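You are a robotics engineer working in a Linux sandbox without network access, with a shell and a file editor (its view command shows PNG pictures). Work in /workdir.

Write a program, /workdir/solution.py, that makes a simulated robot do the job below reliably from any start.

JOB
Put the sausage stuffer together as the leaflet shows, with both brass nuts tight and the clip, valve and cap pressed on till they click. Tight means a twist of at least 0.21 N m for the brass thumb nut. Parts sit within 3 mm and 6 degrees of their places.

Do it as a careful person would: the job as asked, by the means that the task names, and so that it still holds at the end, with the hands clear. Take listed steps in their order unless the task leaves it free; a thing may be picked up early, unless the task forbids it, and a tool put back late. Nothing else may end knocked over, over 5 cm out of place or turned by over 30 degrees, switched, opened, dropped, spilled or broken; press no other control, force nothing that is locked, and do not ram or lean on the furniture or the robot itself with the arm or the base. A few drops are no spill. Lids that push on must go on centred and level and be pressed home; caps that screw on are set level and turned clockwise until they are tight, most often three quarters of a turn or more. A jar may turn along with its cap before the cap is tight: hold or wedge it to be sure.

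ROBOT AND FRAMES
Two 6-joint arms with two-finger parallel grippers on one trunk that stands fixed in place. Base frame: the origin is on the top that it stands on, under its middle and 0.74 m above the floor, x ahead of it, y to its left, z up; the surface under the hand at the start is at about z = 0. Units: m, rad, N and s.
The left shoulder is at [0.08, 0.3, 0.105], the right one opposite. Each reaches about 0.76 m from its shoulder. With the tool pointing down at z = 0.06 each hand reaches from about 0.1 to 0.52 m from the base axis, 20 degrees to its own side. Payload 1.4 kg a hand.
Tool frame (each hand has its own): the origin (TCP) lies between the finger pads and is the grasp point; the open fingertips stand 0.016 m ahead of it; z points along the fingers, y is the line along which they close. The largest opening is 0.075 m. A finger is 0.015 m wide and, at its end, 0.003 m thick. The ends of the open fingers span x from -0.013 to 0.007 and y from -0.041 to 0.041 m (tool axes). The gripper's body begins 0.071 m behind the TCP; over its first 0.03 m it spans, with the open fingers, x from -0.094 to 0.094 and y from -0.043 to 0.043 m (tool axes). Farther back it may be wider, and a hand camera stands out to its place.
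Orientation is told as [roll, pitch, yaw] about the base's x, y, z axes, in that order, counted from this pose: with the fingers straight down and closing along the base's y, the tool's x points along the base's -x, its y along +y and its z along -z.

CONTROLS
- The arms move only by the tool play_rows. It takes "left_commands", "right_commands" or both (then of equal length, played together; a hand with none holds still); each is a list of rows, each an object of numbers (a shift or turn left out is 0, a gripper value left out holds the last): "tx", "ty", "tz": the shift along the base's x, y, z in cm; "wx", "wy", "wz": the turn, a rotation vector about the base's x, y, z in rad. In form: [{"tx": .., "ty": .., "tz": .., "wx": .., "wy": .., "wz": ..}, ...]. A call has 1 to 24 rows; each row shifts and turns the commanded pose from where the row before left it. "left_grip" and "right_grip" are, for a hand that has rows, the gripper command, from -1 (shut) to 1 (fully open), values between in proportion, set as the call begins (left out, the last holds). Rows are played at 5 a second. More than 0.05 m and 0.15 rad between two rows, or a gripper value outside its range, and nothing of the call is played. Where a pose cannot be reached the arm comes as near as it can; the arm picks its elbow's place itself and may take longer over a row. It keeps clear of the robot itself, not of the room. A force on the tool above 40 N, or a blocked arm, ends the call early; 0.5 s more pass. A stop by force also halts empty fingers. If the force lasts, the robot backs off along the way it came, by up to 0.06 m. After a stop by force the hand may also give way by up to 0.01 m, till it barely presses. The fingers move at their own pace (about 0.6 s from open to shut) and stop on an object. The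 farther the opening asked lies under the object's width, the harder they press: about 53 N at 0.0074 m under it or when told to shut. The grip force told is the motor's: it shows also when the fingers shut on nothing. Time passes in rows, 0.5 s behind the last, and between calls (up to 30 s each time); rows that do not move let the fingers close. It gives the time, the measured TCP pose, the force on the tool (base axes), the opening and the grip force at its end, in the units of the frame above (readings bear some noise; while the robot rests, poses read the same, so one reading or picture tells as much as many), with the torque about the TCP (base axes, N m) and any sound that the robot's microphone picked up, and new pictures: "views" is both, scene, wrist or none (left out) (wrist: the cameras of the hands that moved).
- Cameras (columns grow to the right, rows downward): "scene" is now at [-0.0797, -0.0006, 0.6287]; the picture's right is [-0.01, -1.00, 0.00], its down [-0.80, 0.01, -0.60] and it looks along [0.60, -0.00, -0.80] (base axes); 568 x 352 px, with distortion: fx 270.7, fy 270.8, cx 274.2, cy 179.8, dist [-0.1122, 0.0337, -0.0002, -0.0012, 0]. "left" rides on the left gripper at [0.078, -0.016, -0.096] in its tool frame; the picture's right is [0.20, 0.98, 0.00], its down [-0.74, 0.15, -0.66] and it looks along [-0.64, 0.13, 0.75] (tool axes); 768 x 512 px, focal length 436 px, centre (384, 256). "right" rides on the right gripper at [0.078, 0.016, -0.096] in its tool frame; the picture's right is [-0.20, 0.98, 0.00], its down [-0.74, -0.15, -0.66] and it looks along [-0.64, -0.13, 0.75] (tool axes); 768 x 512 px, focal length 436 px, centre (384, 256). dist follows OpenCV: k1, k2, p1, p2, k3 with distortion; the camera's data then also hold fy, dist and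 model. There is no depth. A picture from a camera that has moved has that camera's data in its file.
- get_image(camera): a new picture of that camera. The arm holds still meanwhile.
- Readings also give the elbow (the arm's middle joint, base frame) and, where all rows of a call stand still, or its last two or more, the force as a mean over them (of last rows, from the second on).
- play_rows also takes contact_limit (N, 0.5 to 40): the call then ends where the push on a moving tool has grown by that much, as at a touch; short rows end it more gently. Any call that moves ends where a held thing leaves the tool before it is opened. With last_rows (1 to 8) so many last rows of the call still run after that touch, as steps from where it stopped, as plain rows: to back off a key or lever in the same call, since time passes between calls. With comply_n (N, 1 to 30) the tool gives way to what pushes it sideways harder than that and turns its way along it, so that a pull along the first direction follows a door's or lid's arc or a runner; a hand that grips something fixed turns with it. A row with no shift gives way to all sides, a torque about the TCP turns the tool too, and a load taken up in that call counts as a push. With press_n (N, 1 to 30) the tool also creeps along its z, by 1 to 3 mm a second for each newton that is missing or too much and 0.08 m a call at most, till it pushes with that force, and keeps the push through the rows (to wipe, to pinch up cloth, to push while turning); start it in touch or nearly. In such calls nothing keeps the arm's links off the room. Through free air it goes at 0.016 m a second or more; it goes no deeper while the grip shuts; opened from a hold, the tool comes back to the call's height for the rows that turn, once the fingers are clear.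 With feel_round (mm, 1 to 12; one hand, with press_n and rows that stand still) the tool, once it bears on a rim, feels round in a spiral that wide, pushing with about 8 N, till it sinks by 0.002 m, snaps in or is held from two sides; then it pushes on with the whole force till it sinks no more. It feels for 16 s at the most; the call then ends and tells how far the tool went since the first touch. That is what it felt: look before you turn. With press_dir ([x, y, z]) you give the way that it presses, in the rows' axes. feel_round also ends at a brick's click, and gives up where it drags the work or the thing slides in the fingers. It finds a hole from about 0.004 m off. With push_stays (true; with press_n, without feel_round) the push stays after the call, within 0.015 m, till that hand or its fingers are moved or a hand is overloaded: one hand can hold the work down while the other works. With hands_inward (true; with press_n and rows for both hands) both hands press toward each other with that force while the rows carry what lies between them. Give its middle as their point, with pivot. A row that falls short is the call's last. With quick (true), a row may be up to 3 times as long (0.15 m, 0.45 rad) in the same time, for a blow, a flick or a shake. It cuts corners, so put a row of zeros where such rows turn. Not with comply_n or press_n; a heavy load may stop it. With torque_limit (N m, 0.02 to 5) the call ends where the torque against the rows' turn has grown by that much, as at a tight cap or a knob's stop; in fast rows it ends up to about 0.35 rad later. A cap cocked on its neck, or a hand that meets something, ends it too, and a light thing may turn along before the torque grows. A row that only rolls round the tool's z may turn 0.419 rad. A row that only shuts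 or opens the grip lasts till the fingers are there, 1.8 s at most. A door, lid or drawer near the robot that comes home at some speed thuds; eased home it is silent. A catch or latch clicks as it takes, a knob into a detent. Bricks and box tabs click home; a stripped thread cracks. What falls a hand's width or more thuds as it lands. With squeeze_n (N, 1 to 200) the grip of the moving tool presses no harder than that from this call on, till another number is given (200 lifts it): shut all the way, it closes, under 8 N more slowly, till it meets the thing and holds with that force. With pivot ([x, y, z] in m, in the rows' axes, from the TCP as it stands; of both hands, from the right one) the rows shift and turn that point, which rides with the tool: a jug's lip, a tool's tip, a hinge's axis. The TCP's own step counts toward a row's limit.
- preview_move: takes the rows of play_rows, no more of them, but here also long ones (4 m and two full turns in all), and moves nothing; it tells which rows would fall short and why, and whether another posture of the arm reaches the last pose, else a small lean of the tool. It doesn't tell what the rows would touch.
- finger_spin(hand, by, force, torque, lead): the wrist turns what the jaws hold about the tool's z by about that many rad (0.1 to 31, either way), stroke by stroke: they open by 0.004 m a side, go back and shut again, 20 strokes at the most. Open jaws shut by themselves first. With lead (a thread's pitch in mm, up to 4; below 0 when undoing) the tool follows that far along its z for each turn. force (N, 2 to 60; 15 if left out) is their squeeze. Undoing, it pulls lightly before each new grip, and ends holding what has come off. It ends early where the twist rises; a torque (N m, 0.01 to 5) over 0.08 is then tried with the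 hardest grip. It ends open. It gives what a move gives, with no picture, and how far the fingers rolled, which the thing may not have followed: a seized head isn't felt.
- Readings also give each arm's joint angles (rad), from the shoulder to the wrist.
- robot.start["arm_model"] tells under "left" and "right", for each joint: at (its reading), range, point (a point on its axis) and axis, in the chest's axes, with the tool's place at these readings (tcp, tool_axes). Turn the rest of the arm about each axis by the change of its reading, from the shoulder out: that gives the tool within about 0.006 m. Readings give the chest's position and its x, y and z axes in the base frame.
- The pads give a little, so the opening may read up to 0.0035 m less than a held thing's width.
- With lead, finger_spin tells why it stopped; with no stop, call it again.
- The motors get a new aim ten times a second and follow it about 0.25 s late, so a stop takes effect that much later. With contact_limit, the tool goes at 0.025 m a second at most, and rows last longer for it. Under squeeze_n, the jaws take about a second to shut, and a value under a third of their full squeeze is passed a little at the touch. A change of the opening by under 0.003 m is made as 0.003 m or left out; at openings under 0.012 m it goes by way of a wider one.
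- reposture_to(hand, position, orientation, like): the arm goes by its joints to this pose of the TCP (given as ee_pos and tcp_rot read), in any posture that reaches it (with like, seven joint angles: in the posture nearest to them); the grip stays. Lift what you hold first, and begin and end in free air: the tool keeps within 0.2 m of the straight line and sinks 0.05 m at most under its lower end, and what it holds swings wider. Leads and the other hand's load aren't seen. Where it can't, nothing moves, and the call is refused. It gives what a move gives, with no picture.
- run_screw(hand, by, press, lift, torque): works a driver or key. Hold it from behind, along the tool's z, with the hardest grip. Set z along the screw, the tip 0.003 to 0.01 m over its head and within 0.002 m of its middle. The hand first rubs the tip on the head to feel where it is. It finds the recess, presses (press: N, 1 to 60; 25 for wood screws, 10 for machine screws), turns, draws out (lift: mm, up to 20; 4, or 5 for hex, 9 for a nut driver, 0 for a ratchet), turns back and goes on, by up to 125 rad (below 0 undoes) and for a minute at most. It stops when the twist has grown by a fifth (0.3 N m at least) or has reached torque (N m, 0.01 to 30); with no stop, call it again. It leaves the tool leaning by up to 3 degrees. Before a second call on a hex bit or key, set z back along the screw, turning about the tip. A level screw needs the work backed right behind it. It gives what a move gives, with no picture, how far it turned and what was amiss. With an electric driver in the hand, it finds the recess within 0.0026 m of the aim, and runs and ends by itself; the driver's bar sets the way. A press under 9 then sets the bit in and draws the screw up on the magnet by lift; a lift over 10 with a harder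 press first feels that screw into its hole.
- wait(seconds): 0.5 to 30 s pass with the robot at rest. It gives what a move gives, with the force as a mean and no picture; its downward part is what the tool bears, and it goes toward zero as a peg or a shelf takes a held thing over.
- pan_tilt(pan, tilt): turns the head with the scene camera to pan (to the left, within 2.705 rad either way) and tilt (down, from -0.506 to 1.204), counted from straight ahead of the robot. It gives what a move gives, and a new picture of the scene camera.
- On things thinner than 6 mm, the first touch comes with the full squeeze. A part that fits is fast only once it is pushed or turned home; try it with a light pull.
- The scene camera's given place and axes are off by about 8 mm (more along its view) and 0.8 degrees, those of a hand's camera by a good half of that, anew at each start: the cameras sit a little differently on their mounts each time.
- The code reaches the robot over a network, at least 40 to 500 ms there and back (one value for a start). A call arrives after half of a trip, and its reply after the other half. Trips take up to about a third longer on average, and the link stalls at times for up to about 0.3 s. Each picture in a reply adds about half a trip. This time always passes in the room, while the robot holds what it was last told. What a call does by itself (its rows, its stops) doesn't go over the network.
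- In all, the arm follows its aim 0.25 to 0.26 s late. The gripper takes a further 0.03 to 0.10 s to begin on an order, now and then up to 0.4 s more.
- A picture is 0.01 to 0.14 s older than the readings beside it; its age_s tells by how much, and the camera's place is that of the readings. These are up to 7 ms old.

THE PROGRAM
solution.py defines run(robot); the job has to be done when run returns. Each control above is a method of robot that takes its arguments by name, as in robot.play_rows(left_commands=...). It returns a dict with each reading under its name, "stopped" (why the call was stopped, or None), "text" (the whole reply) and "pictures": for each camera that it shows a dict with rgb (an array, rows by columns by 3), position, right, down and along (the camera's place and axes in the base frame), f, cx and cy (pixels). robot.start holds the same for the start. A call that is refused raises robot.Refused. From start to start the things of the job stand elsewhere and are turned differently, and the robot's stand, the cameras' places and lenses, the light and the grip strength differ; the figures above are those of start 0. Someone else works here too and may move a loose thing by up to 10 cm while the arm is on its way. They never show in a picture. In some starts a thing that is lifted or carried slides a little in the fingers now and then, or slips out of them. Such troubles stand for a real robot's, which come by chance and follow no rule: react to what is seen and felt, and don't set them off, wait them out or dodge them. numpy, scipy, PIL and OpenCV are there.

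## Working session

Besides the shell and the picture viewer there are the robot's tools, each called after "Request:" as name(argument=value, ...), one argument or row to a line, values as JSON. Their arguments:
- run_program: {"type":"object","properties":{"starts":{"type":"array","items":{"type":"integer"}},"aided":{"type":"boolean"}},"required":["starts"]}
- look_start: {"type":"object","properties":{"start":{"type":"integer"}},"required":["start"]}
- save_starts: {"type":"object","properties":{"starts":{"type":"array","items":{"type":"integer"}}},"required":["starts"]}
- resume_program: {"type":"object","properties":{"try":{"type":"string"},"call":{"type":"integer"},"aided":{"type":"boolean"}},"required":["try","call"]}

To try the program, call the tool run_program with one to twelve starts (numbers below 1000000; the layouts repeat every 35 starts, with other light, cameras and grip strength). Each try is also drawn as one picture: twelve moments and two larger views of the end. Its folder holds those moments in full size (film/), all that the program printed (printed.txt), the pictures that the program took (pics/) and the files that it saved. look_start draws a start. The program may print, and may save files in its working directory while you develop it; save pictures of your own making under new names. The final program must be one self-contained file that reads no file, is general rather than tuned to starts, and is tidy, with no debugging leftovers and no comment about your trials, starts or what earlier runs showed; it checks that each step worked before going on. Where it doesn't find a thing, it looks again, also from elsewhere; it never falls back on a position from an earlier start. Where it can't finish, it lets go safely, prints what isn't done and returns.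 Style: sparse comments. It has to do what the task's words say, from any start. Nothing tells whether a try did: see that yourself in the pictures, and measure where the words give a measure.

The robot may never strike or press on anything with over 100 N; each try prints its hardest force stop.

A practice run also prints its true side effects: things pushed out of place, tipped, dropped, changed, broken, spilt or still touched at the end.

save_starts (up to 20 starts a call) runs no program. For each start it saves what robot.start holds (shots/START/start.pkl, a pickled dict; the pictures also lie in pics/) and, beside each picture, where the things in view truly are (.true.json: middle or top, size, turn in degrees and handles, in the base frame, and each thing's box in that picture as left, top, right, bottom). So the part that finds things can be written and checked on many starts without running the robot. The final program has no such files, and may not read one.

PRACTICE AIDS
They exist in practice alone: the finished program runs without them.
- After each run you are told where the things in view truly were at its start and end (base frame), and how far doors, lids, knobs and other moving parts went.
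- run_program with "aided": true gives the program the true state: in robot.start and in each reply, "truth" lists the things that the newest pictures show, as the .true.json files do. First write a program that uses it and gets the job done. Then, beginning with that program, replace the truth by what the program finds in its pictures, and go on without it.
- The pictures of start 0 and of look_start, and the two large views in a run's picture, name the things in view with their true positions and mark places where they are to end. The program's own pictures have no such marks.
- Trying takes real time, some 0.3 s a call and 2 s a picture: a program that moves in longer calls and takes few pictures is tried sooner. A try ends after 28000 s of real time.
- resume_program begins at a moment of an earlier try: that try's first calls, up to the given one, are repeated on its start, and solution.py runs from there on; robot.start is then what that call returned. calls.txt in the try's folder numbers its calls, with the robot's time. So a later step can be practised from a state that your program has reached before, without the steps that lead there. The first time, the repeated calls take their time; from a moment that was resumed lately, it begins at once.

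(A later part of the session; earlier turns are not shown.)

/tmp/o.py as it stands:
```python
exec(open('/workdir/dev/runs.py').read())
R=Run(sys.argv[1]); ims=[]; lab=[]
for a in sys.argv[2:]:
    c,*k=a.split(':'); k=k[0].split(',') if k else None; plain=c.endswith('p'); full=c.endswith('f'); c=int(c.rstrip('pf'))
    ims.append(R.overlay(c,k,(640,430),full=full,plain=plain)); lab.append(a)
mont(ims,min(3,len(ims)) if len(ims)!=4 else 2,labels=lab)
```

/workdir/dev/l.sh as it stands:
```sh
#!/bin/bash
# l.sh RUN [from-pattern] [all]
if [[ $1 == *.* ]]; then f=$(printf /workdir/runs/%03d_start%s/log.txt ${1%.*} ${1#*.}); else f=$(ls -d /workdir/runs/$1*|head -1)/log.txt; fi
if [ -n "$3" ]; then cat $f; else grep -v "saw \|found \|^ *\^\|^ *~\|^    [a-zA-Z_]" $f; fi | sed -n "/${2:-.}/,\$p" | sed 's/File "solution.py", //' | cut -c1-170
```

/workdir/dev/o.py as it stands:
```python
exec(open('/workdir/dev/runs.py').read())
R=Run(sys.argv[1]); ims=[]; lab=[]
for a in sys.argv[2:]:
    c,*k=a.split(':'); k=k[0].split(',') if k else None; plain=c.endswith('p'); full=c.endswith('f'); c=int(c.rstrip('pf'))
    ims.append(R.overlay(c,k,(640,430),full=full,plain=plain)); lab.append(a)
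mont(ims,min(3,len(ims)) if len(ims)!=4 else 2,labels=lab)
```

```bash
cd /workdir && ls runs | sed 's/_start.*//' | sort | uniq -c | tail -22 | tr '\n' ' '; for s in 362 366 372 373 377 379 382 384 385; do echo "--- $s"; dev/l.sh 44.$s "= valve" | sed '/===== yoke/,$d' | grep -A40 "probe" | grep -v "MISSED\|reply: stopped" | sed '/snap/,$d' | cut -c1-110 | tail -14; done
```

```text
      1 023       1 024       1 025       1 026      12 027       8 028      12 029       1 030       4 031      12 032       1 033       1 034      12 035       1 036       1 037       1 038       4 039       4 040       4 041       4 042       4 043      12 044 --- 362
#585 1097s look valve [0.3 3.0 2.9 | 0.5 -0.4 -0.0]
#585 1097s coaxed 10 [0.3 3.0 2.9 | 0.5 -0.4 -0.0]
#589 1102s look valve [-0.0 0.9 1.7 | -5.3 3.8 0.0]
#592 1106s look valve [-0.1 -2.2 3.2 | -1.0 1.8 -0.0]
#595 1109s look valve [-0.5 -1.1 1.9 | 4.9 -1.7 0.0]
#595 1109s probe False in by 2.92
#598 1113s look valve [-1.5 1.8 -0.9 | 1.4 -0.8 0.0]
#598 1113s slid False
#599 1117s pressed 6.00 [-0.4 -0.6  4.5] [-1.8 0.6 -3.4 | 0.8 -0.4 0.0]
#600 1118s pressed 11.00 [-1.5  1.3  3.7] [-1.7 0.5 -3.9 | 0.7 -0.5 0.0]
#601 1120s pressed 16.00 [-2.2  1.3 11.6] [-2.2 1.2 -5.0 | 0.7 -0.5 0.0]
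#602 1122s pressed 21.00 [-5.1  4.6 12.8] [-2.5 0.9 -7.7 | 0.8 -0.5 0.0]
#603 1123s pressed 26.00 [-3.6  2.2 13.4] [-2.2 0.1 -9.5 | 0.6 -0.2 -0.0]
#604 1125s pressed 31.00 [-0.2 -0.2 16.9] [-2.5 -0.2 -11.8 | 0.6 -0.1 -0.0]
--- 366
#548 1111s look valve [0.4 2.7 3.1 | 0.6 2.8 0.0]
#551 1116s look valve [-1.1 0.8 6.2 | 3.3 -0.4 -0.0]
#554 1120s look valve [1.5 4.9 3.4 | -0.1 -0.2 0.0]
#554 1120s probe False in by 1.43
#555 1125s    rub 0 [-1.27 -4.94 -0.  ] 3 [0.8 -2.4 -0.9 | -0.7 -0.8 0.0] [1.24 4.52 3.64]
#558 1126s look valve [0.2 -1.4 0.8 | 0.7 -2.5 -0.0]
#558 1126s coaxed 0 [0.2 -1.4 0.8 | 0.7 -2.5 -0.0]
#561 1130s look valve [1.3 0.4 1.3 | -1.2 2.0 0.0]
#561 1130s slid False
#562 1135s pressed 6.00 [-3.2  1.2  8.3] [1.3 0.1 -0.1 | -1.7 1.9 0.0]
#563 1136s pressed 11.00 [-4.6  0.7 13.6] [1.7 -0.2 -1.3 | -1.7 1.7 0.0]
#564 1138s pressed 16.00 [-4.8  3.7 16.6] [1.1 -0.5 -3.5 | -1.8 1.9 0.0]
#565 1140s pressed 21.00 [-3.1  3.3 17.2] [0.7 -1.5 -5.9 | -2.1 2.0 0.0]
#566 1142s pressed 26.00 [-3.1  3.3 19.5] [0.8 -2.2 -8.9 | -2.5 1.9 0.0]
--- 372
#648 1227s probe True in by 0.32
#649 1230s    rub 0 [-0.29 -1.   -0.  ] 3 [0.6 0.1 2.2 | 0.2 -0.1 -0.0] [-0.37  3.38  7.1 ]
#650 1232s    rub 1 [-0.52  0.06 -0.  ] 2.86 [0.8 0.1 1.7 | 0.2 -0.1 -0.0] [-1.03 -2.36 10.09]
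#651 1234s    rub 2 [-0.79  0.18 -0.  ] 3.34 [-0.5 0.5 1.2 | 0.1 0.1 -0.0] [-0.97 -8.06  8.68]
#652 1235s    rub 3 [ 0.08 -0.12 -0.  ] 2.15 [0.3 0.7 0.9 | 0.3 -0.0 -0.0] [-1.39 -7.68  7.98]
#655 1236s look valve [0.3 0.5 2.5 | 1.3 -0.2 -0.0]
#655 1236s coaxed 3 [0.3 0.5 2.5 | 1.3 -0.2 -0.0]
#658 1240s look valve [0.3 0.4 2.4 | 1.4 -0.5 -0.0]
#658 1240s slid False
#659 1243s pressed 6.00 [-5.5  0.8 12.9] [0.0 0.2 0.7 | 1.1 -0.5 -0.0]
--- 373
#489 800s probe False in by 0.62
#490 803s    rub 0 [-0.33 -1.73 -0.  ] 3 [0.6 1.0 2.1 | 0.3 -0.0 0.0] [-4.27 -3.75  6.59]
#491 804s    rub 1 [-0.47 -0.92 -0.  ] 4.20 [0.9 0.8 1.1 | 0.2 0.2 -0.0] [ 0.01 -2.21 10.5 ]
#492 806s    rub 2 [-0.88 -0.43 -0.  ] 5.08 [-0.0 1.0 -0.2 | 0.3 0.2 0.0] [-2.34 -6.64 11.09]
#495 807s look valve [0.2 1.7 1.7 | 1.0 0.0 0.0]
#495 807s coaxed 2 [0.2 1.7 1.7 | 1.0 0.0 0.0]
#498 809s look valve [0.1 1.9 1.7 | 0.8 -0.1 0.0]
#498 809s slid False
#499 812s pressed 6.00 [-5.5  2.6 11.5] [0.1 1.6 0.0 | 0.7 -0.1 0.0]
--- 377
#643 1182s look valve [1.3 -3.3 13.5 | -0.6 -3.9 -0.0]
#646 1187s look valve [1.4 -0.6 11.5 | -0.9 -0.4 -0.0]
#650 1192s look valve [-0.8 -0.8 2.4 | -0.5 0.9 -0.0]
#650 1192s probe True in by 2.35
#653 1195s look valve [-0.8 -0.7 -0.1 | -0.2 0.9 -0.0]
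#653 1195s slid False
#654 1198s pressed 6.00 [-4.3 -1.7  6. ] [0.5 -0.8 -1.5 | 0.1 -0.3 0.0]
#655 1200s pressed 11.00 [ 3.9 -1.7 10.4] [2.0 -0.8 -2.9 | -0.1 -0.3 0.0]
#656 1202s pressed 16.00 [ 3.1 -1.5 13. ] [1.9 -0.6 -3.1 | 0.0 -0.7 0.0]
#657 1203s pressed 21.00 [ 3.3 -1.7 17.9] [2.3 -0.8 -4.7 | -0.4 -0.2 0.0]
#658 1205s pressed 26.00 [ 3.3 -2.2 20.2] [3.4 -0.7 -5.0 | -0.3 -0.5 0.0]
#659 1206s pressed 31.00 [-0.2  0.3 21.1] [4.6 -0.8 -6.0 | -0.2 -1.2 0.0]
#660 1208s pressed 36.00 [-0.1 -1.2 23.2] [5.4 -0.5 -7.0 | -0.1 -1.7 0.0]
#661 1209s pressed 41.00 [ 1.1  0.3 26. ] [5.3 -0.3 -9.0 | -0.1 -1.5 0.0]
--- 379
#696 1239s    rub 5 [-0.28 -1.15 -0.  ] 2.15 [-0.3 0.5 1.9 | 0.5 -0.3 0.0] [2.23 1.74 7.41]
#697 1240s    rub 6 [ 0.37 -1.56 -0.  ] 3.47 [1.5 -0.5 2.0 | 0.5 -0.3 0.0] [-0.4   3.82  5.5 ]
#698 1242s    rub 7 [-0.55 -0.3  -0.  ] 3.31 [0.2 -0.1 2.1 | 0.5 -0.2 0.0] [-1.55 -1.15  4.7 ]
#699 1243s    rub 8 [ 1.18  0.26 -0.  ] 2.27 [0.7 0.8 1.8 | 0.5 -0.1 0.0] [-4.23 -6.78  7.39]
#700 1245s    rub 9 [ 0.22  0.42 -0.  ] 2.51 [0.6 0.6 1.7 | 0.3 -0.0 0.0] [-2.01 -6.24  6.2 ]
#701 1246s    rub 10 [-0.89  1.01 -0.  ] 2.93 [-1.5 2.1 1.5 | 0.3 -0.3 0.0] [ 3.91 -2.72  5.11]
#702 1247s    rub 11 [-0.07 -1.04 -0.  ] 0.93 [-1.8 2.3 1.4 | 0.4 -0.4 0.0] [4.59 0.16 6.21]
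#705 1248s look valve [-1.3 1.6 2.4 | 0.5 -0.7 0.0]
#705 1248s coaxed 11 [-1.3 1.6 2.4 | 0.5 -0.7 0.0]
#708 1251s look valve [-1.6 2.1 2.3 | 0.9 -0.4 0.0]
#708 1251s slid False
#709 1253s pressed 6.00 [-2.6  0.5  9.6] [-1.6 2.3 1.7 | 1.4 -0.6 0.0]
#710 1255s pressed 11.00 [-3.8  2.5 10.7] [-1.2 2.0 0.1 | 1.5 -0.4 0.0]
#711 1256s pressed 16.00 [-1.5 -1.5 11.3] [-1.5 1.0 -1.3 | 1.3 -0.3 0.0]
--- 382
#547 941s look valve [2.1 -0.2 -5.6 | 4.3 -2.0 -0.0]
#549 945s TROUBLE there is no way to take the valve
#550 945s move valve right False 
#558 1004s pick valve [0.3 0.2 -0.2 | 0.2 -0.2 0.2] opening 21.00
#560 1007s pick valve [0.3 0.1 -0.1 | 0.2 -0.4 0.1] opening 21.00
#565 1015s at grasp [-3.13  2.1   0.05]
#565 1015s TROUBLE the fingers did not get round the valve
#567 1017s move valve right False 
#573 1039s pick valve [-0.3 0.2 0.0 | -0.0 -0.1 0.1] opening 21.00
#575 1041s pick valve [-0.4 0.2 0.1 | -0.0 -0.2 0.1] opening 21.00
#579 1048s at grasp [ 0.59  0.53 -0.5 ]
#580 1049s width 12.20 14
#588 1058s look valve [1.5 1.3 -4.4 | 5.0 -1.8 -0.0]
#591 1062s look valve [-0.8 -0.9 1.0 | 5.1 -5.6 -0.0]
--- 384
#596 1108s coaxed 9 [0.1 0.6 3.3 | 0.7 0.8 -0.0]
#600 1113s look valve [-0.2 0.6 4.9 | -1.5 3.3 0.0]
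#603 1116s look valve [-0.4 0.9 9.6 | 0.2 -1.2 0.0]
#606 1120s look valve [0.2 0.9 2.9 | 1.0 0.2 -0.0]
#606 1120s probe False in by 1.85
#607 1123s    rub 0 [-0.24 -0.95 -0.  ] 3 [0.1 -0.2 -0.0 | 0.3 0.0 -0.0] [-0.92  0.98  4.23]
#608 1124s    rub 1 [ 0.02  0.33 -0.  ] 2.23 [1.1 0.9 -1.0 | 0.3 -0.0 -0.0] [ 3.28 -2.47  8.72]
#611 1125s look valve [0.0 0.9 2.2 | 0.9 0.2 -0.0]
#611 1125s coaxed 1 [0.0 0.9 2.2 | 0.9 0.2 -0.0]
#614 1128s look valve [-0.0 0.5 2.5 | 0.7 0.7 -0.0]
#614 1128s slid False
#615 1131s pressed 6.00 [-2.7  2.7  5.3] [0.3 0.5 0.3 | 0.5 0.5 -0.0]
#616 1133s pressed 11.00 [-1.5 -2.7  8.3] [0.7 0.3 -1.4 | 0.2 0.2 -0.0]
#617 1134s pressed 16.00 [-1.6  0.3 14.3] [0.9 -0.6 -5.1 | 0.2 0.4 -0.0]
--- 385
#593 1186s probe True in by -0.25
#594 1190s    rub 0 [ 0.05 -0.83 -0.  ] 3 [0.7 -0.2 0.9 | -0.2 0.4 -0.0] [-5.02 -4.63  6.38]
#597 1191s look valve [-0.1 0.8 4.0 | 0.1 0.1 0.0]
#597 1191s coaxed 0 [-0.1 0.8 4.0 | 0.1 0.1 0.0]
#601 1196s look valve [0.1 0.9 6.6 | -0.3 4.2 -0.0]
#604 1199s look valve [-0.3 -0.7 3.7 | -0.5 0.2 -0.0]
#607 1203s look valve [-0.4 -1.2 1.1 | -0.3 -0.7 -0.0]
#607 1203s probe False in by 3.68
#610 1207s look valve [-0.3 -0.6 1.2 | 0.3 -0.7 0.0]
#610 1207s slid False
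#611 1211s pressed 6.00 [-3.5 -3.7  5.2] [-0.8 -0.3 0.1 | 0.5 -0.6 0.0]
#612 1212s pressed 11.00 [-2.4 -2.7  9. ] [-1.3 0.7 -2.6 | 0.6 -0.3 0.0]
#613 1214s pressed 16.00 [-2.5 -4.5 12.3] [-2.0 1.0 -3.9 | 0.8 -0.3 0.0]
#614 1216s pressed 21.00 [-6.7 -8.  15.9] [-2.6 0.3 -7.1 | 0.8 0.1 0.0]
```

```bash
cd /workdir && dev/l.sh 44.387 "^#764" | grep -v "   rub\|MISSED" | sed '/===== yoke/,$d' | cut -c1-150 | awk 'NR<45 || /FOUND|TROUBLE|LOST|piston/' | head -120
```

```text
#764 1527s    reply: heard: snap
#767 1528s look valve [3.5 11.4 15.8 | 2.0 -1.2 -0.0]
#767 1528s coaxed 10 [3.5 11.4 15.8 | 2.0 -1.2 -0.0]
#771 1536s look valve [-0.0 -0.0 0.0 | 0.0 -0.0 0.0]
#783 1559s piston [-3.1 -1.0 3.2 | 5.4 0.3 31.1]
#783 1559s ===== piston
#784 1559s move piston left False 
#790 1570s TROUBLE the piston is not where it was
#790 1570s LOST piston
#800 1592s search [0.08 0.22 0.  ] right
#801 1592s       cand piston sup 0.17 col 0.45 len 765 sur 0.2 shown 1.00 apart 0.91 [ 68.9  227.31  17.83]
#810 1612s search [0.42 0.14 0.1 ] left
#811 1612s       cand piston sup 0.30 col 0.52 len 781 sur 2.6 shown 0.97 apart 0.92 [414.51 138.76 119.42]
#820 1631s search [ 0.08 -0.22  0.  ] left
#821 1631s       cand piston sup 0.17 col 0.42 len 716 sur 0.3 shown 1.00 apart 0.93 [  66.92 -233.43   17.87]
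#821 1631s       cand piston sup 0.36 col 0.46 len 232 sur 0.2 shown 0.54 apart 0.91 [ 287.07 -393.62   18.14]
#825 1639s search [ 0.34 -0.01  0.  ] left
#826 1639s       cand piston sup 0.19 col 0.06 len 331 sur 0.3 shown 0.64 apart 1.00 [ 336.82 -259.43   17.99]
#826 1639s       cand piston sup 0.16 col 0.71 len 702 sur 6.9 shown 0.55 apart 1.00 [408.03 136.24 122.33]
#831 1653s search [0.51 0.19 0.  ] left
#836 1662s search [0.42 0.14 0.1 ] left
#837 1662s       cand piston sup 0.69 col 0.93 len 110 sur 4.0 shown 0.21 apart 1.00 [472.57 117.96  30.39]
#837 1662s       cand piston sup 0.27 col 0.63 len 725 sur 5.5 shown 0.89 apart 0.97 [416.35 137.81 119.2 ]
#841 1674s search [0.15 0.35 0.  ] left
#842 1674s       cand piston sup 0.14 col 0.72 len 818 sur 0.3 shown 1.00 apart 0.98 [ 64.66 366.7   18.21]
#850 1691s search [ 0.17 -0.08  0.  ] right
#859 1706s search [0.56 0.35 0.  ] left
#864 1712s search [0.42 0.14 0.1 ] left
#865 1712s       cand piston sup 0.39 col 0.35 len 441 sur 1.3 shown 0.67 apart 0.74 [418.1  139.   126.62]
#870 1726s search [ 0.56 -0.04  0.  ] left
#871 1726s       cand piston sup 0.18 col 0.61 len 559 sur 0.1 shown 0.99 apart 0.55 [638.54 -28.51  18.05]
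#880 1747s search [ 0.26 -0.38  0.  ] right
#881 1747s       cand piston sup 0.21 col 0.67 len 832 sur 0.4 shown 1.00 apart 0.18 [ 320.95 -390.14   18.56]
#881 1747s       cand piston sup 0.33 col 0.45 len 350 sur 0.1 shown 0.40 apart 0.41 [ 394.87 -407.57   17.81]
#881 1747s       cand piston sup 0.21 col 0.64 len 801 sur 0.6 shown 1.00 apart 0.22 [ 288.14 -389.11   18.76]
#890 1772s search [0.08 0.19 0.  ] left
#891 1772s       cand piston sup 0.12 col 0.53 len 962 sur 0.1 shown 1.00 apart 0.90 [ 57.04 232.67  18.08]
#895 1783s search [0.42 0.14 0.1 ] left
#896 1783s       cand piston sup 0.25 col 0.55 len 671 sur 8.4 shown 0.97 apart 1.00 [412.89 136.7  118.57]
#900 1792s search [0.23 0.02 0.  ] left
#901 1792s       cand piston sup 0.21 col 0.23 len 454 sur 0.7 shown 1.00 apart 0.98 [  61.49 -225.12   17.87]
#901 1792s       cand piston sup 0.20 col 0.09 len 47 sur 0.2 shown 0.04 apart 1.00 [417.79 137.89 126.4 ]
#910 1815s search [ 0.68 -0.24  0.  ] right
#911 1815s       cand piston sup 0.19 col 0.58 len 605 sur 0.9 shown 1.00 apart 0.50 [655.47 -44.41  17.81]
#927 1852s       cand piston sup 0.37 col 0.87 len 173 sur 1.5 shown 0.25 apart 1.00 [423.54 114.32  20.53]
#927 1852s       cand piston sup 0.31 col 0.61 len 736 sur 2.0 shown 0.88 apart 0.98 [416.71 136.43 121.  ]
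#950 1895s       cand piston sup 0.67 col 0.80 len 145 sur 7.3 shown 0.16 apart 1.00 [353.93 132.78  20.91]
#950 1895s       cand piston sup 0.11 col 0.88 len 198 sur 0.0 shown 0.12 apart 1.00 [418.45 136.38 117.14]
#956 1910s       cand piston sup 0.37 col 0.92 len 339 sur 0.3 shown 0.64 apart 0.94 [409.65   4.81  20.92]
#956 1910s       cand piston sup 0.29 col 0.43 len 765 sur 5.6 shown 0.88 apart 0.94 [415.32 144.89 134.19]
#970 1937s       cand piston sup 0.17 col 0.70 len 929 sur 0.7 shown 1.00 apart 0.10 [ 403.58 -397.16   18.32]
#970 1937s       cand piston sup 0.18 col 0.64 len 608 sur 0.2 shown 0.55 apart 0.29 [ 362.88 -411.82   17.98]
#975 1946s       cand piston sup 0.14 col 0.83 len 176 sur 0.3 shown 0.18 apart 0.65 [605.7  -19.86  17.98]
#975 1946s       cand piston sup 0.24 col 0.54 len 646 sur 0.2 shown 1.00 apart 0.49 [ 281.43 -388.89   18.  ]
#975 1946s       cand piston sup 0.26 col 0.63 len 535 sur 0.1 shown 0.96 apart 0.45 [ 360.15 -390.09   18.02]
#984 1965s       cand piston sup 0.24 col 0.59 len 635 sur 6.4 shown 0.93 apart 1.00 [415.54 137.07 117.01]
#995 1992s       cand piston sup 0.39 col 0.11 len 221 sur 3.2 shown 0.14 apart 1.00 [418.47 134.98 114.35]
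#1005 2012s       cand piston sup 0.29 col 0.32 len 365 sur 0.7 shown 0.93 apart 0.84 [612.22 -46.56  18.15]
#1015 2033s       cand piston sup 0.65 col 0.95 len 111 sur 4.4 shown 0.22 apart 1.00 [474.23 119.38  30.17]
#1015 2033s       cand piston sup 0.29 col 0.63 len 676 sur 4.5 shown 0.83 apart 0.98 [417.19 138.51 117.91]
#1025 2057s       cand piston sup 0.16 col 0.55 len 733 sur 0.1 shown 1.00 apart 0.91 [ 75.77 232.07  17.94]
#1025 2057s       cand piston sup 0.20 col 0.43 len 538 sur 0.2 shown 1.00 apart 0.86 [ 58.28 370.29  18.4 ]
#1036 2085s       cand piston sup 0.17 col 0.60 len 541 sur 0.3 shown 0.47 apart 0.89 [ 59.74 203.52  18.27]
#1041 2095s       cand piston sup 0.21 col 0.32 len 514 sur 0.1 shown 1.00 apart 0.97 [ 65.78 227.95  17.97]
#1051 2116s       cand piston sup 0.35 col 0.97 len 366 sur 9.9 shown 0.73 apart 0.99 [411.08  -2.6   32.69]
#1051 2116s       cand piston sup 0.29 col 0.44 len 743 sur 6.6 shown 0.89 apart 0.92 [414.75 144.62 133.74]
#1066 2149s       cand piston sup 0.20 col 0.22 len 618 sur 0.1 shown 1.00 apart 0.78 [  61.11 -255.79   17.82]
#1066 2149s       cand piston sup 0.21 col 0.17 len 476 sur 0.1 shown 1.01 apart 0.86 [  71.73 -377.63   18.04]
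#1066 2149s TROUBLE the piston is nowhere to be seen
#1078 2175s       cand piston sup 0.20 col 0.72 len 764 sur 4.1 shown 1.01 apart 1.00 [412.09 131.69 118.83]
#1100 2222s       cand piston sup 0.28 col 0.41 len 898 sur 0.3 shown 1.00 apart 0.31 [ 314.76 -388.32   17.86]
#1100 2222s       cand piston sup 0.26 col 0.40 len 770 sur 0.4 shown 1.00 apart 0.54 [ 480.49 -387.74   17.53]
#1109 2241s       cand piston sup 0.68 col 0.95 len 106 sur 4.0 shown 0.20 apart 1.00 [473.29 119.61  30.21]
#1109 2241s       cand piston sup 0.30 col 0.64 len 710 sur 5.0 shown 0.88 apart 0.96 [416.7  138.06 118.86]
#1119 2267s       cand piston sup 0.90 col 0.98 len 92 sur 0.8 shown 0.32 apart 1.00 [419.48 135.1  125.11]
#1147 2320s       cand piston sup 0.40 col 0.90 len 320 sur 0.5 shown 0.65 apart 0.95 [410.35   2.88  21.21]
#1147 2320s       cand piston sup 0.30 col 0.43 len 753 sur 6.7 shown 0.89 apart 0.91 [415.13 144.82 133.98]
#1152 2335s       cand piston sup 0.14 col 0.78 len 697 sur 0.1 shown 1.00 apart 0.47 [650.15 -27.59  17.82]
#1167 2366s       cand piston sup 0.30 col 0.40 len 385 sur 0.0 shown 0.51 apart 0.85 [ 437.41 -378.94   18.02]
#1176 2384s       cand piston sup 0.24 col 0.57 len 665 sur 7.2 shown 0.96 apart 1.00 [414.38 136.95 117.63]
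#1195 2416s       cand piston sup 0.23 col 0.53 len 752 sur 0.0 shown 0.97 apart 0.53 [ 286.41 -416.02   18.07]
#1195 2416s       cand piston sup 0.27 col 0.49 len 408 sur 0.2 shown 0.64 apart 0.67 [ 366.59 -417.37   18.18]
#1204 2435s       cand piston sup 0.68 col 0.94 len 105 sur 3.8 shown 0.19 apart 1.00 [474.79 119.91  30.31]
#1204 2435s       cand piston sup 0.30 col 0.63 len 672 sur 4.4 shown 0.83 apart 0.98 [417.8  138.8  117.26]
#1225 2508s       cand piston sup 0.09 col 0.78 len 952 sur 0.1 shown 0.81 apart 0.92 [ 64.44 230.91  18.09]
#1230 2516s       cand piston sup 0.39 col 0.87 len 304 sur 0.1 shown 0.64 apart 0.95 [410.1    2.08  19.19]
#1230 2516s       cand piston sup 0.32 col 0.43 len 737 sur 6.2 shown 0.89 apart 0.93 [415.12 144.43 133.46]
#1245 2547s       cand piston sup 0.27 col 0.37 len 606 sur 0.6 shown 0.39 apart 0.28 [ 373.54 -410.9    18.11]
#1254 2564s       cand piston sup 0.12 col 0.54 len 539 sur 0.1 shown 0.48 apart 0.82 [ 59.33 213.24  17.95]
#1254 2564s       cand piston sup 0.27 col 0.53 len 685 sur 6.9 shown 0.87 apart 1.00 [413.19 137.53 117.35]
#1257 2569s       cand piston sup 0.26 col 0.57 len 667 sur 8.3 shown 0.96 apart 1.00 [413.49 136.93 118.22]
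#1266 2587s       cand piston sup 0.27 col 0.30 len 524 sur 0.4 shown 0.48 apart 0.51 [ 444.39 -367.85   17.99]
#1266 2587s       cand piston sup 0.21 col 0.25 len 587 sur 0.1 shown 0.58 apart 0.57 [ 436.81 -359.38   17.94]
#1281 2620s       cand piston sup 0.33 col 1.00 len 99 sur 0.5 shown 0.10 apart 1.00 [361.9  108.77  17.91]
#1287 2635s       cand piston sup 0.71 col 0.96 len 105 sur 4.7 shown 0.20 apart 1.00 [471.58 119.31  30.62]
#1287 2635s       cand piston sup 0.31 col 0.63 len 684 sur 6.3 shown 0.84 apart 0.97 [416.56 138.44 119.18]
#1302 2665s       cand piston sup 0.25 col 0.17 len 421 sur 0.3 shown 0.49 apart 0.99 [ 324.25 -241.29   17.93]
#1302 2665s       cand piston sup 0.48 col 0.14 len 280 sur 0.4 shown 0.35 apart 0.99 [ 353.99 -271.54   22.06]
#1317 2699s       cand piston sup 0.37 col 0.96 len 315 sur 2.4 shown 0.54 apart 0.90 [385.68  38.03  30.51]
#1317 2699s       cand piston sup 0.34 col 0.32 len 746 sur 2.3 shown 0.86 apart 0.87 [417.93 141.5  120.59]
#1326 2719s       cand piston sup 0.24 col 0.56 len 382 sur 0.5 shown 1.00 apart 0.77 [622.03 -39.03  18.15]
#1326 2719s       cand piston sup 0.75 col 0.63 len 229 sur 0.7 shown 0.67 apart 0.66 [413.96 136.84 127.7 ]
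#1326 2719s FOUND piston [413.06 133.81 127.75] sup 0.75 col 0.63 len 229 sur 0.7 0
#1334 2736s inspect piston left
#1335 2736s move piston left False 
#1339 2742s pick piston [0.1 0.2 -0.0 | 0.2 -0.1 0.3] opening 42.00
#1341 2745s pick piston [-0.0 0.3 0.1 | 0.5 -0.1 0.7] opening 42.00
#1358 2769s look piston [0.1 -0.7 50.6 | -0.2 0.0 0.2]
#1361 2774s look piston [0.6 0.9 28.4 | -0.2 0.1 -0.1]
#1364 2777s look piston [-0.2 -0.4 24.6 | 0.0 0.0 0.6]
#1367 2782s look piston [-0.9 -0.4 16.2 | 0.0 0.2 0.4]
#1370 2786s look piston [-0.7 -0.5 0.2 | -0.1 0.1 0.2]
#1375 2793s look piston [-0.0 0.4 0.1 | -0.3 -0.3 -0.8]
#1379 2800s look piston [-0.0 0.5 0.0 | -0.2 -0.3 -0.8]
```

```bash
cd /workdir && python3 dev/o.py 44.387 642:valve,piston 643:valve,piston 672:valve,piston 673:valve,piston 677:valve,piston 678:valve,piston 690:valve,piston 700:valve,piston 713:valve,piston && cp /tmp/m.png /tmp/m1.png &&  python3 dev/o.py 44.387 767:valve,piston 771:valve,piston 783:valve,piston 790:valve,piston 811f 1326f 1334f 1341f 1379f
```

```text
Traceback (most recent call last):
  File "/workdir/dev/o.py", line 5, in <module>
    ims.append(R.overlay(c,k,(640,430),full=full,plain=plain)); lab.append(a)
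               ~~~~~~~~~^^^^^^^^^^^^^^^^^^^^^^^^^^^^^^^^^^^^^
  File "<string>", line 40, in overlay
  File "<string>", line 32, in world
KeyError: 1334
```

View /tmp/m1.png

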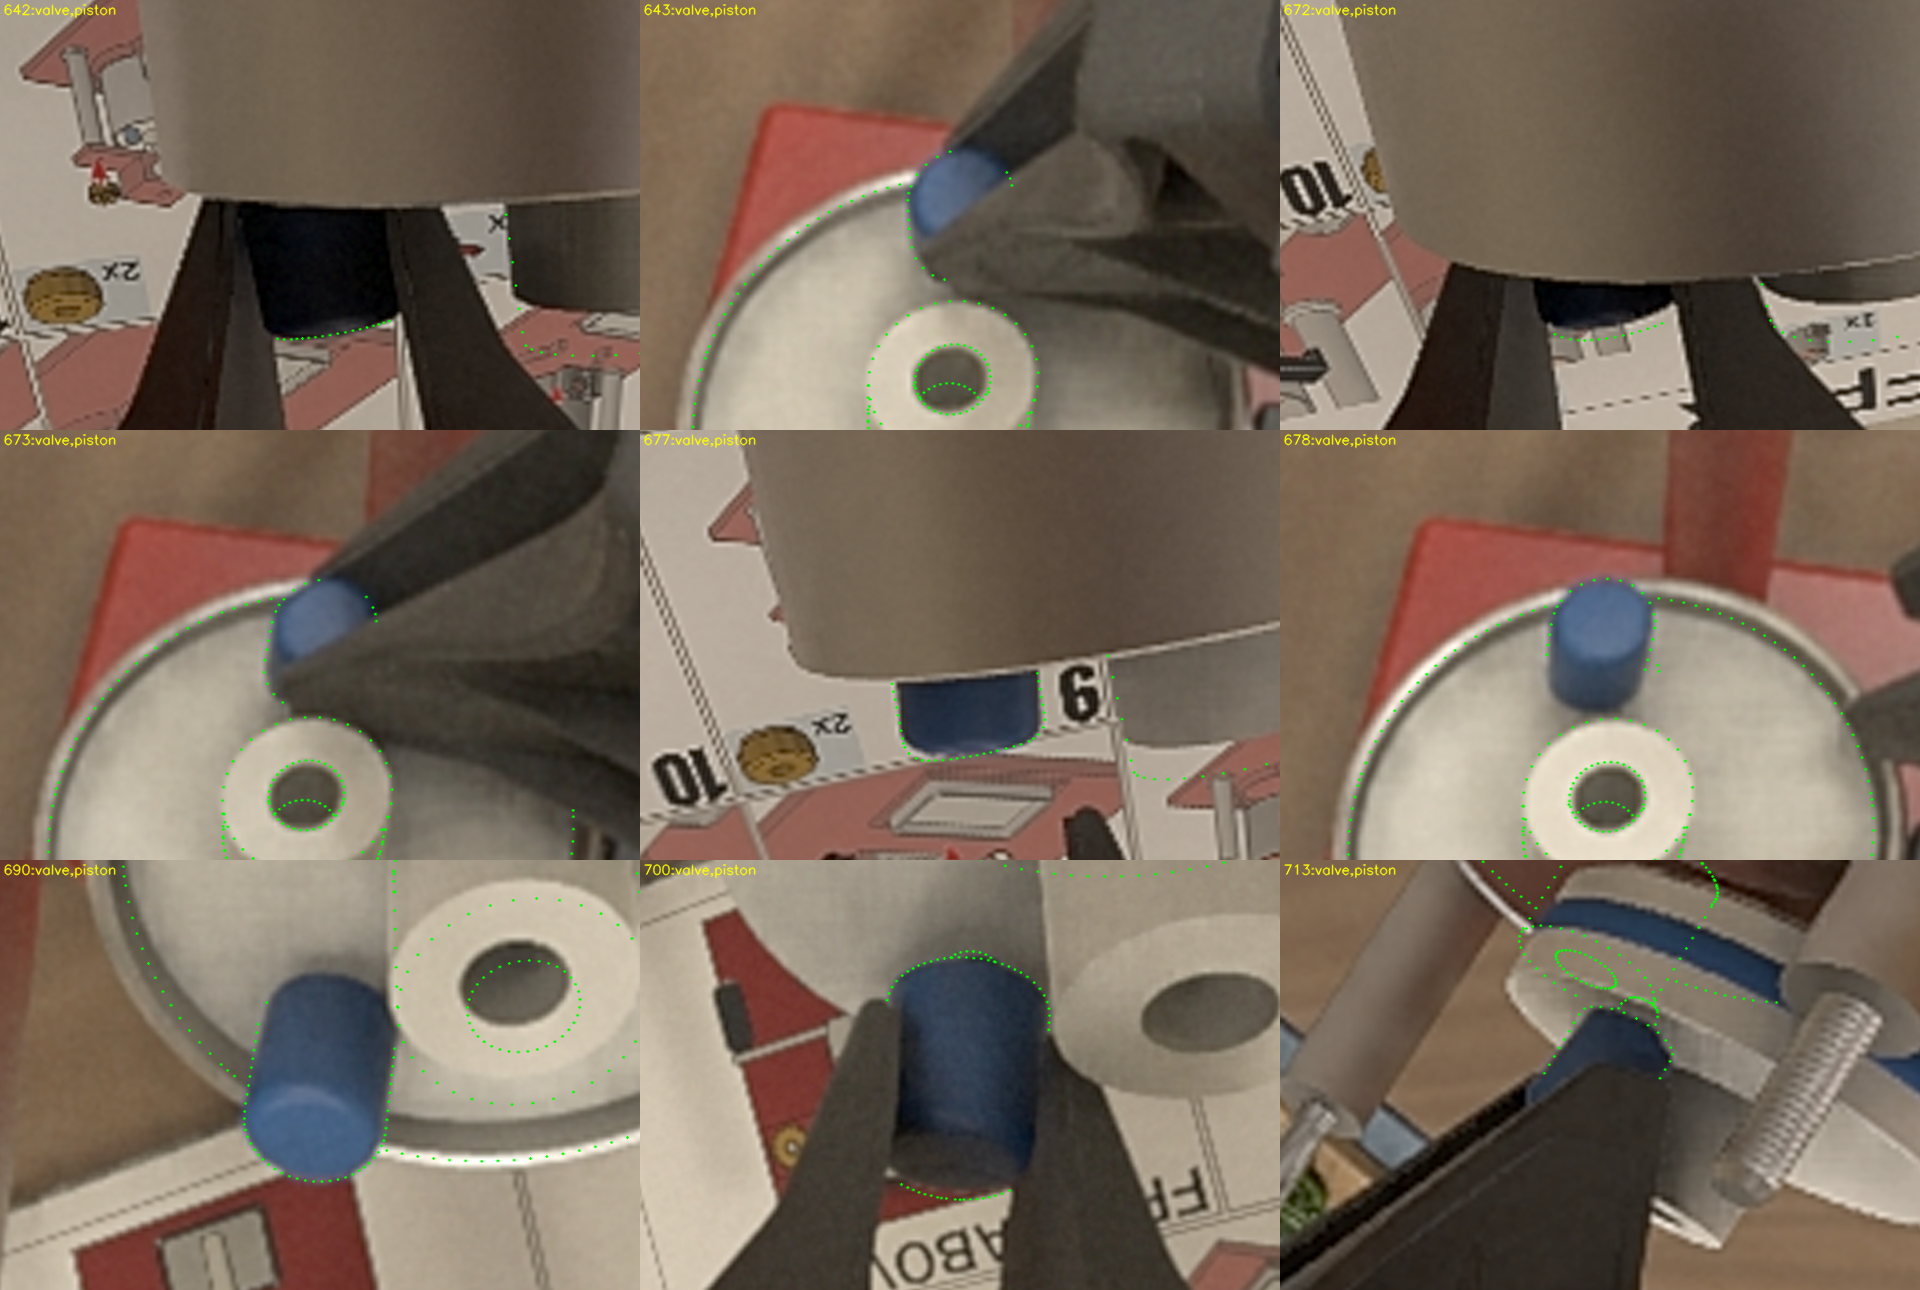

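View /tmp/m.png

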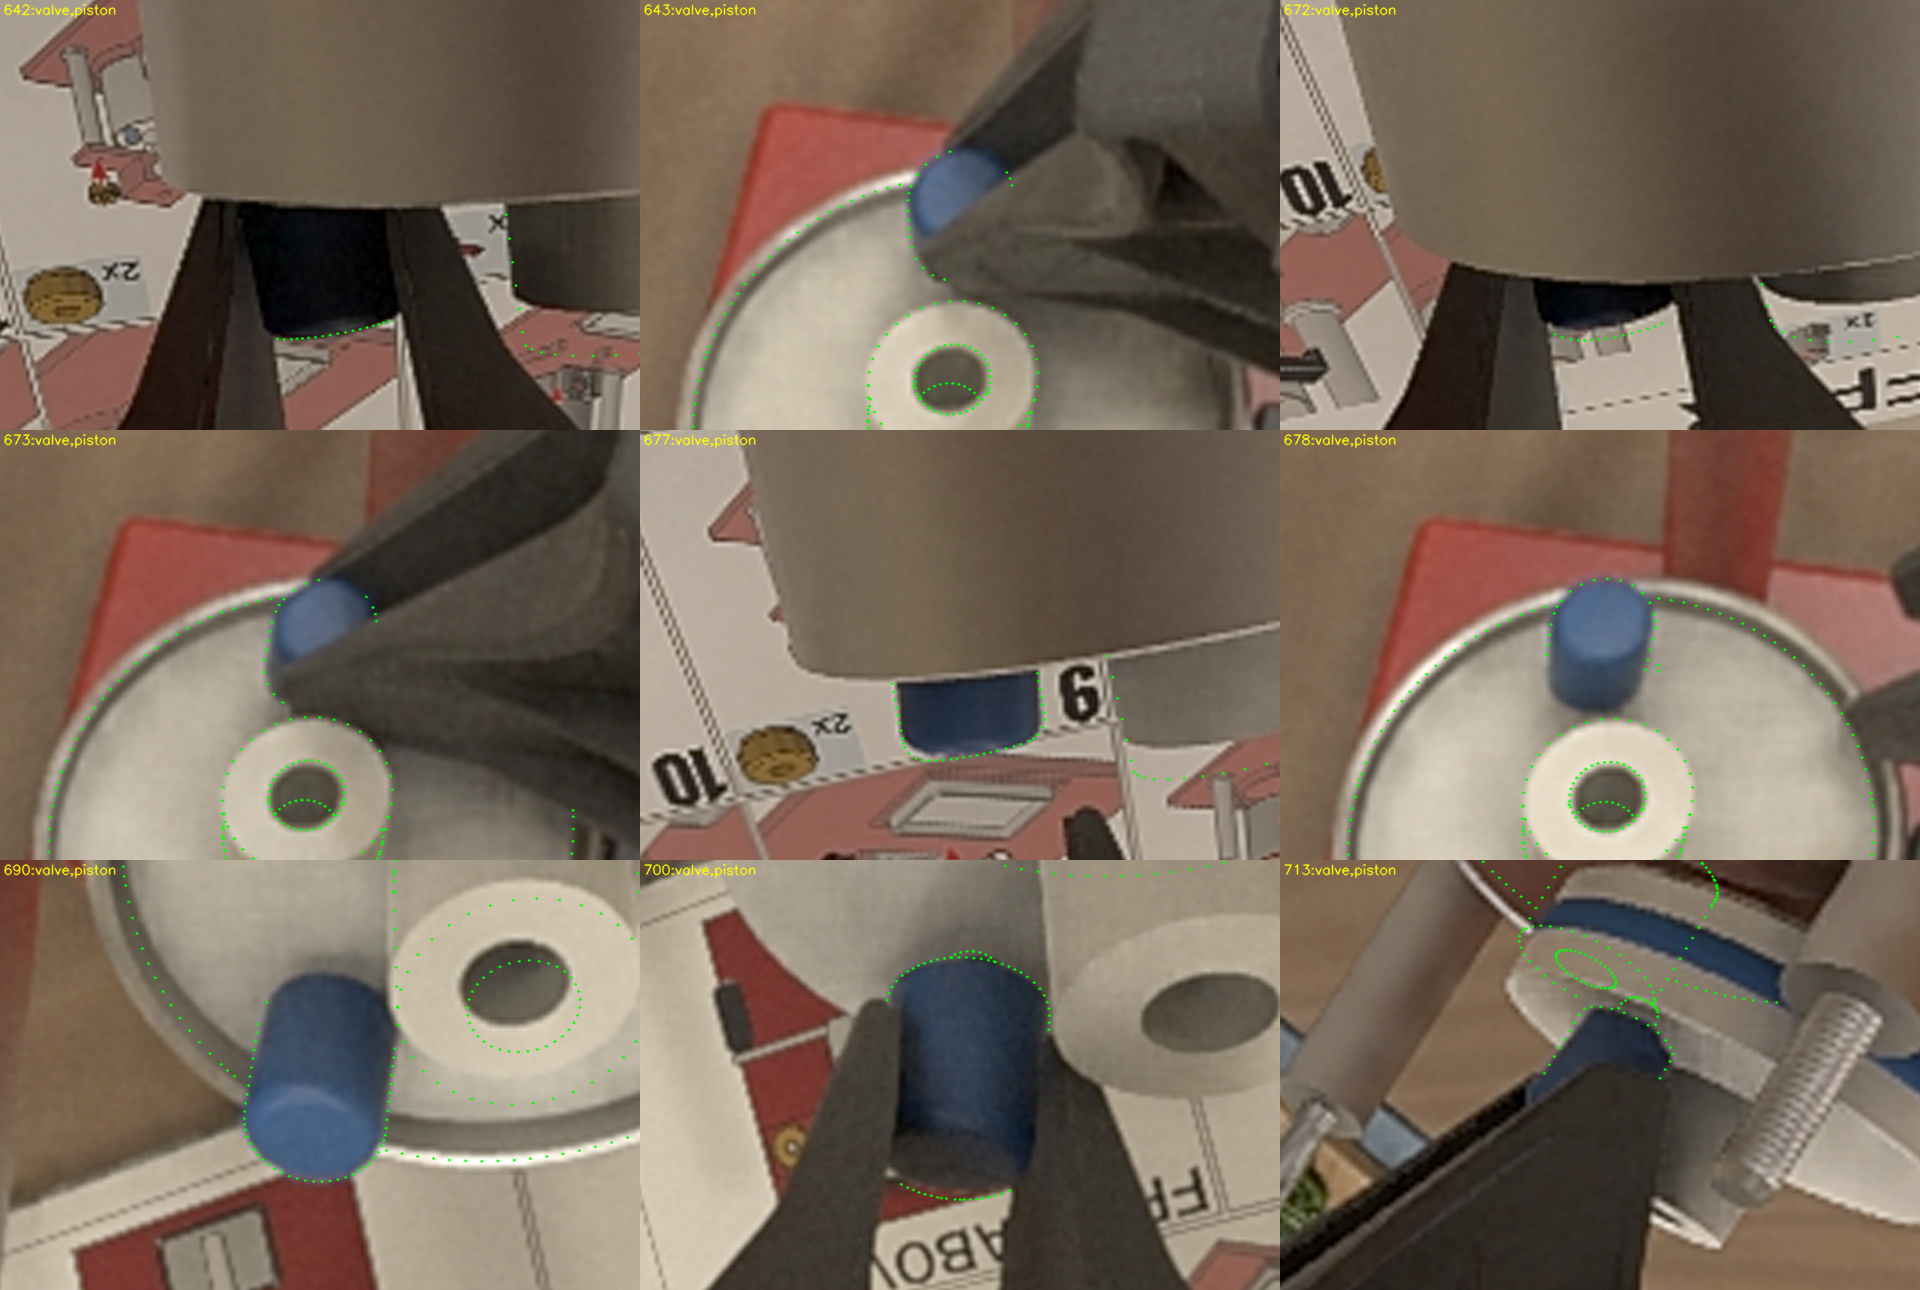

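```bash
cd /workdir && dev/l.sh 44.380 "= valve" | grep -v "   rub\|MISSED\|cand \|reply: stopped" | sed '/===== yoke/,$d' | cut -c1-100 | awk '/look valve/{last=$0; next} {if(last && /probe|TROUBLE/)print last; last=""; print}' | grep -v "pressed\|pick \|at grasp\|width" | head -130
```

```text
#569 901s ===== valve
#570 901s move valve right False 
#612 977s look valve [-1.2 1.7 5.1 | 1.1 1.1 -0.0]
#612 977s probe False in by -0.36
#627 996s coaxed 11 [-3.4 2.5 5.2 | 1.1 0.0 -0.0]
#637 1005s look valve [-0.6 1.8 4.8 | 0.8 0.6 -0.0]
#637 1005s probe False in by -0.05
#656 1029s coaxed 15 [1.2 1.2 4.9 | 1.3 0.4 -0.0]
#662 1033s look valve [1.2 -0.5 6.8 | -0.7 -0.7 -0.0]
#663 1037s TROUBLE in hand the valve does not show in the hand
#690 1067s look valve [-2.2 1.7 4.6 | 0.9 0.6 0.0]
#690 1067s probe False in by 0.14
#703 1083s coaxed 9 [-1.9 2.1 4.7 | 1.0 0.9 0.0]
#713 1092s look valve [-0.7 1.9 4.4 | 0.6 0.3 0.0]
#713 1092s probe False in by 0.37
#734 1119s coaxed 17 [-1.4 2.6 4.2 | 0.9 0.7 0.0]
#744 1130s look valve [0.7 1.3 5.0 | 1.1 0.9 -0.0]
#744 1130s probe False in by -0.25
#769 1164s coaxed 21 [-1.9 0.5 5.0 | 1.1 0.5 -0.0]
#779 1174s look valve [-1.2 1.7 5.0 | 0.5 0.7 0.0]
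#779 1174s probe False in by -0.25
#804 1206s coaxed 21 [-3.5 2.0 4.7 | 1.7 0.8 -0.0]
#814 1216s look valve [-1.6 2.0 4.9 | 0.8 0.6 -0.0]
#814 1216s probe False in by -0.08
#834 1241s coaxed 16 [0.2 0.5 4.9 | 1.0 0.7 0.0]
#835 1244s TROUBLE in hand the valve does not go in
#862 1273s look valve [-2.2 1.9 4.5 | 0.8 0.9 -0.0]
#862 1273s probe False in by 0.31
#874 1287s coaxed 8 [-0.3 2.0 4.4 | 1.2 0.1 -0.0]
#884 1296s look valve [-0.8 1.7 4.2 | 0.7 0.6 -0.0]
#884 1296s probe False in by 0.62
#896 1311s coaxed 8 [1.8 3.3 4.2 | 1.5 0.5 -0.0]
#906 1320s look valve [-1.5 1.8 4.1 | 0.8 0.7 0.0]
#906 1320s probe False in by 0.66
#926 1346s coaxed 16 [1.5 3.5 4.2 | 1.3 0.8 -0.0]
#936 1355s look valve [1.1 0.9 4.0 | 0.3 0.5 -0.0]
#936 1355s probe False in by 0.78
#948 1369s coaxed 8 [-0.2 1.3 4.1 | 1.2 0.8 -0.0]
#958 1379s look valve [-1.6 1.9 4.3 | 0.5 0.4 -0.0]
#958 1379s probe False in by 0.53
#970 1393s coaxed 8 [-2.2 1.7 4.3 | 1.4 1.2 0.0]
#971 1396s TROUBLE in hand the valve does not go in
#971 1396s TROUBLE the valve does not go in
#985 1423s put down [-0.37 -0.66  0.88]
#988 1427s LOST board
#993 1437s inspect valve right
#994 1437s move valve right False 
#1030 1504s look valve [-0.4 1.9 4.3 | 0.9 0.3 -0.0]
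#1030 1504s probe False in by 0.45
#1045 1522s coaxed 11 [-0.7 2.9 4.4 | 1.2 0.5 0.0]
#1054 1530s look valve [-0.8 1.2 4.2 | 1.1 0.9 -0.0]
#1054 1530s probe False in by 0.53
#1079 1563s coaxed 21 [-1.4 0.8 4.3 | 1.2 0.8 -0.0]
#1089 1571s look valve [0.0 2.6 4.2 | 0.7 0.5 -0.0]
#1089 1571s probe False in by 0.63
#1108 1595s coaxed 15 [1.1 0.8 4.2 | 1.2 0.6 0.0]
#1118 1604s look valve [-0.4 1.6 4.7 | 0.7 0.3 0.0]
#1118 1604s probe False in by 0.07
#1143 1637s coaxed 21 [-1.8 2.2 4.7 | 1.5 0.7 -0.0]
#1153 1645s look valve [-1.9 1.1 4.5 | 0.8 0.5 -0.0]
#1153 1645s probe False in by 0.30
#1178 1678s coaxed 21 [-3.3 0.1 4.4 | 1.9 0.8 0.0]
#1179 1680s TROUBLE in hand the valve does not go in
#1179 1680s TROUBLE in hand the valve cannot be put there as it is held
#1179 1680s TROUBLE in hand the valve cannot be put there as it is held
#1179 1680s TROUBLE the valve cannot be put there as it is held
#1192 1703s put down [ 0.32 -1.29 -0.15]
#1196 1708s FOUND board [ 426.53 -147.79   16.99] sup 0.54 col 0.76 len 433 sur 0.9 0
#1201 1722s inspect valve right
#1206 1730s inspect board right
#1211 1737s inspect board right
#1212 1737s move valve right False 
#1250 1806s look valve [-0.5 1.8 4.7 | 0.6 0.5 -0.0]
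#1250 1806s probe False in by 0.06
#1265 1825s coaxed 11 [-1.7 3.8 4.5 | 0.9 0.6 0.0]
#1274 1832s look valve [-1.4 2.2 4.5 | 0.6 0.7 -0.0]
#1274 1832s probe False in by 0.31
#1285 1845s coaxed 7 [0.0 1.6 4.5 | 1.2 0.9 -0.0]
#1295 1854s look valve [-1.0 0.6 4.5 | 0.3 0.5 -0.0]
#1295 1854s probe False in by 0.34
#1314 1878s coaxed 15 [0.4 0.9 4.5 | 0.7 0.9 0.0]
#1324 1887s look valve [0.8 2.1 3.4 | 0.7 0.8 -0.0]
#1324 1887s probe False in by 1.39
#1344 1913s coaxed 16 [4.4 3.2 3.2 | 0.7 0.5 -0.0]
#1354 1922s look valve [-0.3 0.7 4.2 | 0.5 0.7 -0.0]
#1354 1922s probe False in by 0.55
#1373 1946s coaxed 15 [0.5 0.8 4.3 | 0.8 0.7 -0.0]
#1374 1949s TROUBLE in hand the valve does not go in
#1374 1949s TROUBLE in hand the valve cannot be put there as it is held
#1374 1949s TROUBLE in hand the valve cannot be put there as it is held
#1374 1949s TROUBLE the valve cannot be put there as it is held
#1388 1976s put down [ 1.   -0.4  -0.08]
#1396 1990s inspect valve right
#1397 1990s move valve right False 
#1435 2059s look valve [0.0 0.6 4.5 | 0.9 0.5 -0.0]
#1435 2059s probe False in by 0.28
#1450 2077s coaxed 11 [-1.0 2.8 4.4 | 0.9 0.3 0.0]
#1460 2090s look valve [-0.5 1.2 4.6 | 0.8 0.3 0.0]
#1460 2090s probe False in by 0.16
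#1479 2114s coaxed 15 [2.6 2.8 4.6 | 0.9 0.3 0.0]
#1489 2123s look valve [-0.2 0.9 4.3 | 0.5 0.2 0.0]
#1489 2123s probe False in by 0.51
#1502 2139s coaxed 9 [3.6 4.5 4.3 | 1.0 0.3 -0.0]
#1512 2150s look valve [-0.9 0.6 2.4 | 1.3 1.6 0.0]
#1512 2150s probe False in by 2.42
#1515 2153s slid False
#1538 2179s look valve [-2.6 2.2 10.2 | -1.2 -0.7 -0.0]
#1538 2179s probe False in by -5.41
#1550 2193s coaxed 8 [0.1 0.4 4.1 | 1.0 0.4 0.0]
#1559 2202s look valve [-1.2 1.1 4.5 | 0.9 0.6 0.0]
#1559 2202s probe False in by 0.29
#1584 2234s coaxed 21 [-2.6 1.1 4.4 | 1.5 0.8 0.0]
#1593 2245s look valve [-1.5 0.4 4.9 | 0.9 0.5 0.0]
#1593 2245s probe False in by -0.07
#1612 2269s coaxed 15 [1.8 0.5 4.8 | 1.2 0.4 -0.0]
#1622 2278s look valve [-0.8 0.7 4.4 | 0.8 0.4 -0.0]
#1622 2278s probe False in by 0.40
#1642 2303s coaxed 16 [4.3 3.7 4.4 | 1.2 0.3 -0.0]
#1652 2313s look valve [-1.6 0.5 3.9 | 0.9 0.4 0.0]
#1652 2313s probe False in by 0.93
#1677 2345s coaxed 21 [-1.1 1.1 3.5 | 1.4 0.5 -0.0]
#1678 2348s TROUBLE in hand the valve does not go in
#1678 2348s TROUBLE in hand the valve cannot be put there as it is held
#1678 2348s TROUBLE in hand the valve cannot be put there as it is held
#1678 2348s TROUBLE the valve cannot be put there as it is held
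#1691 2373s put down [-0.07  0.71 -0.14]
#1699 2383s inspect valve right
#1700 2383s move valve right True 
#1721 2438s put down [-0.38 -1.58 -0.35]
#1725 2442s move valve left False 
```

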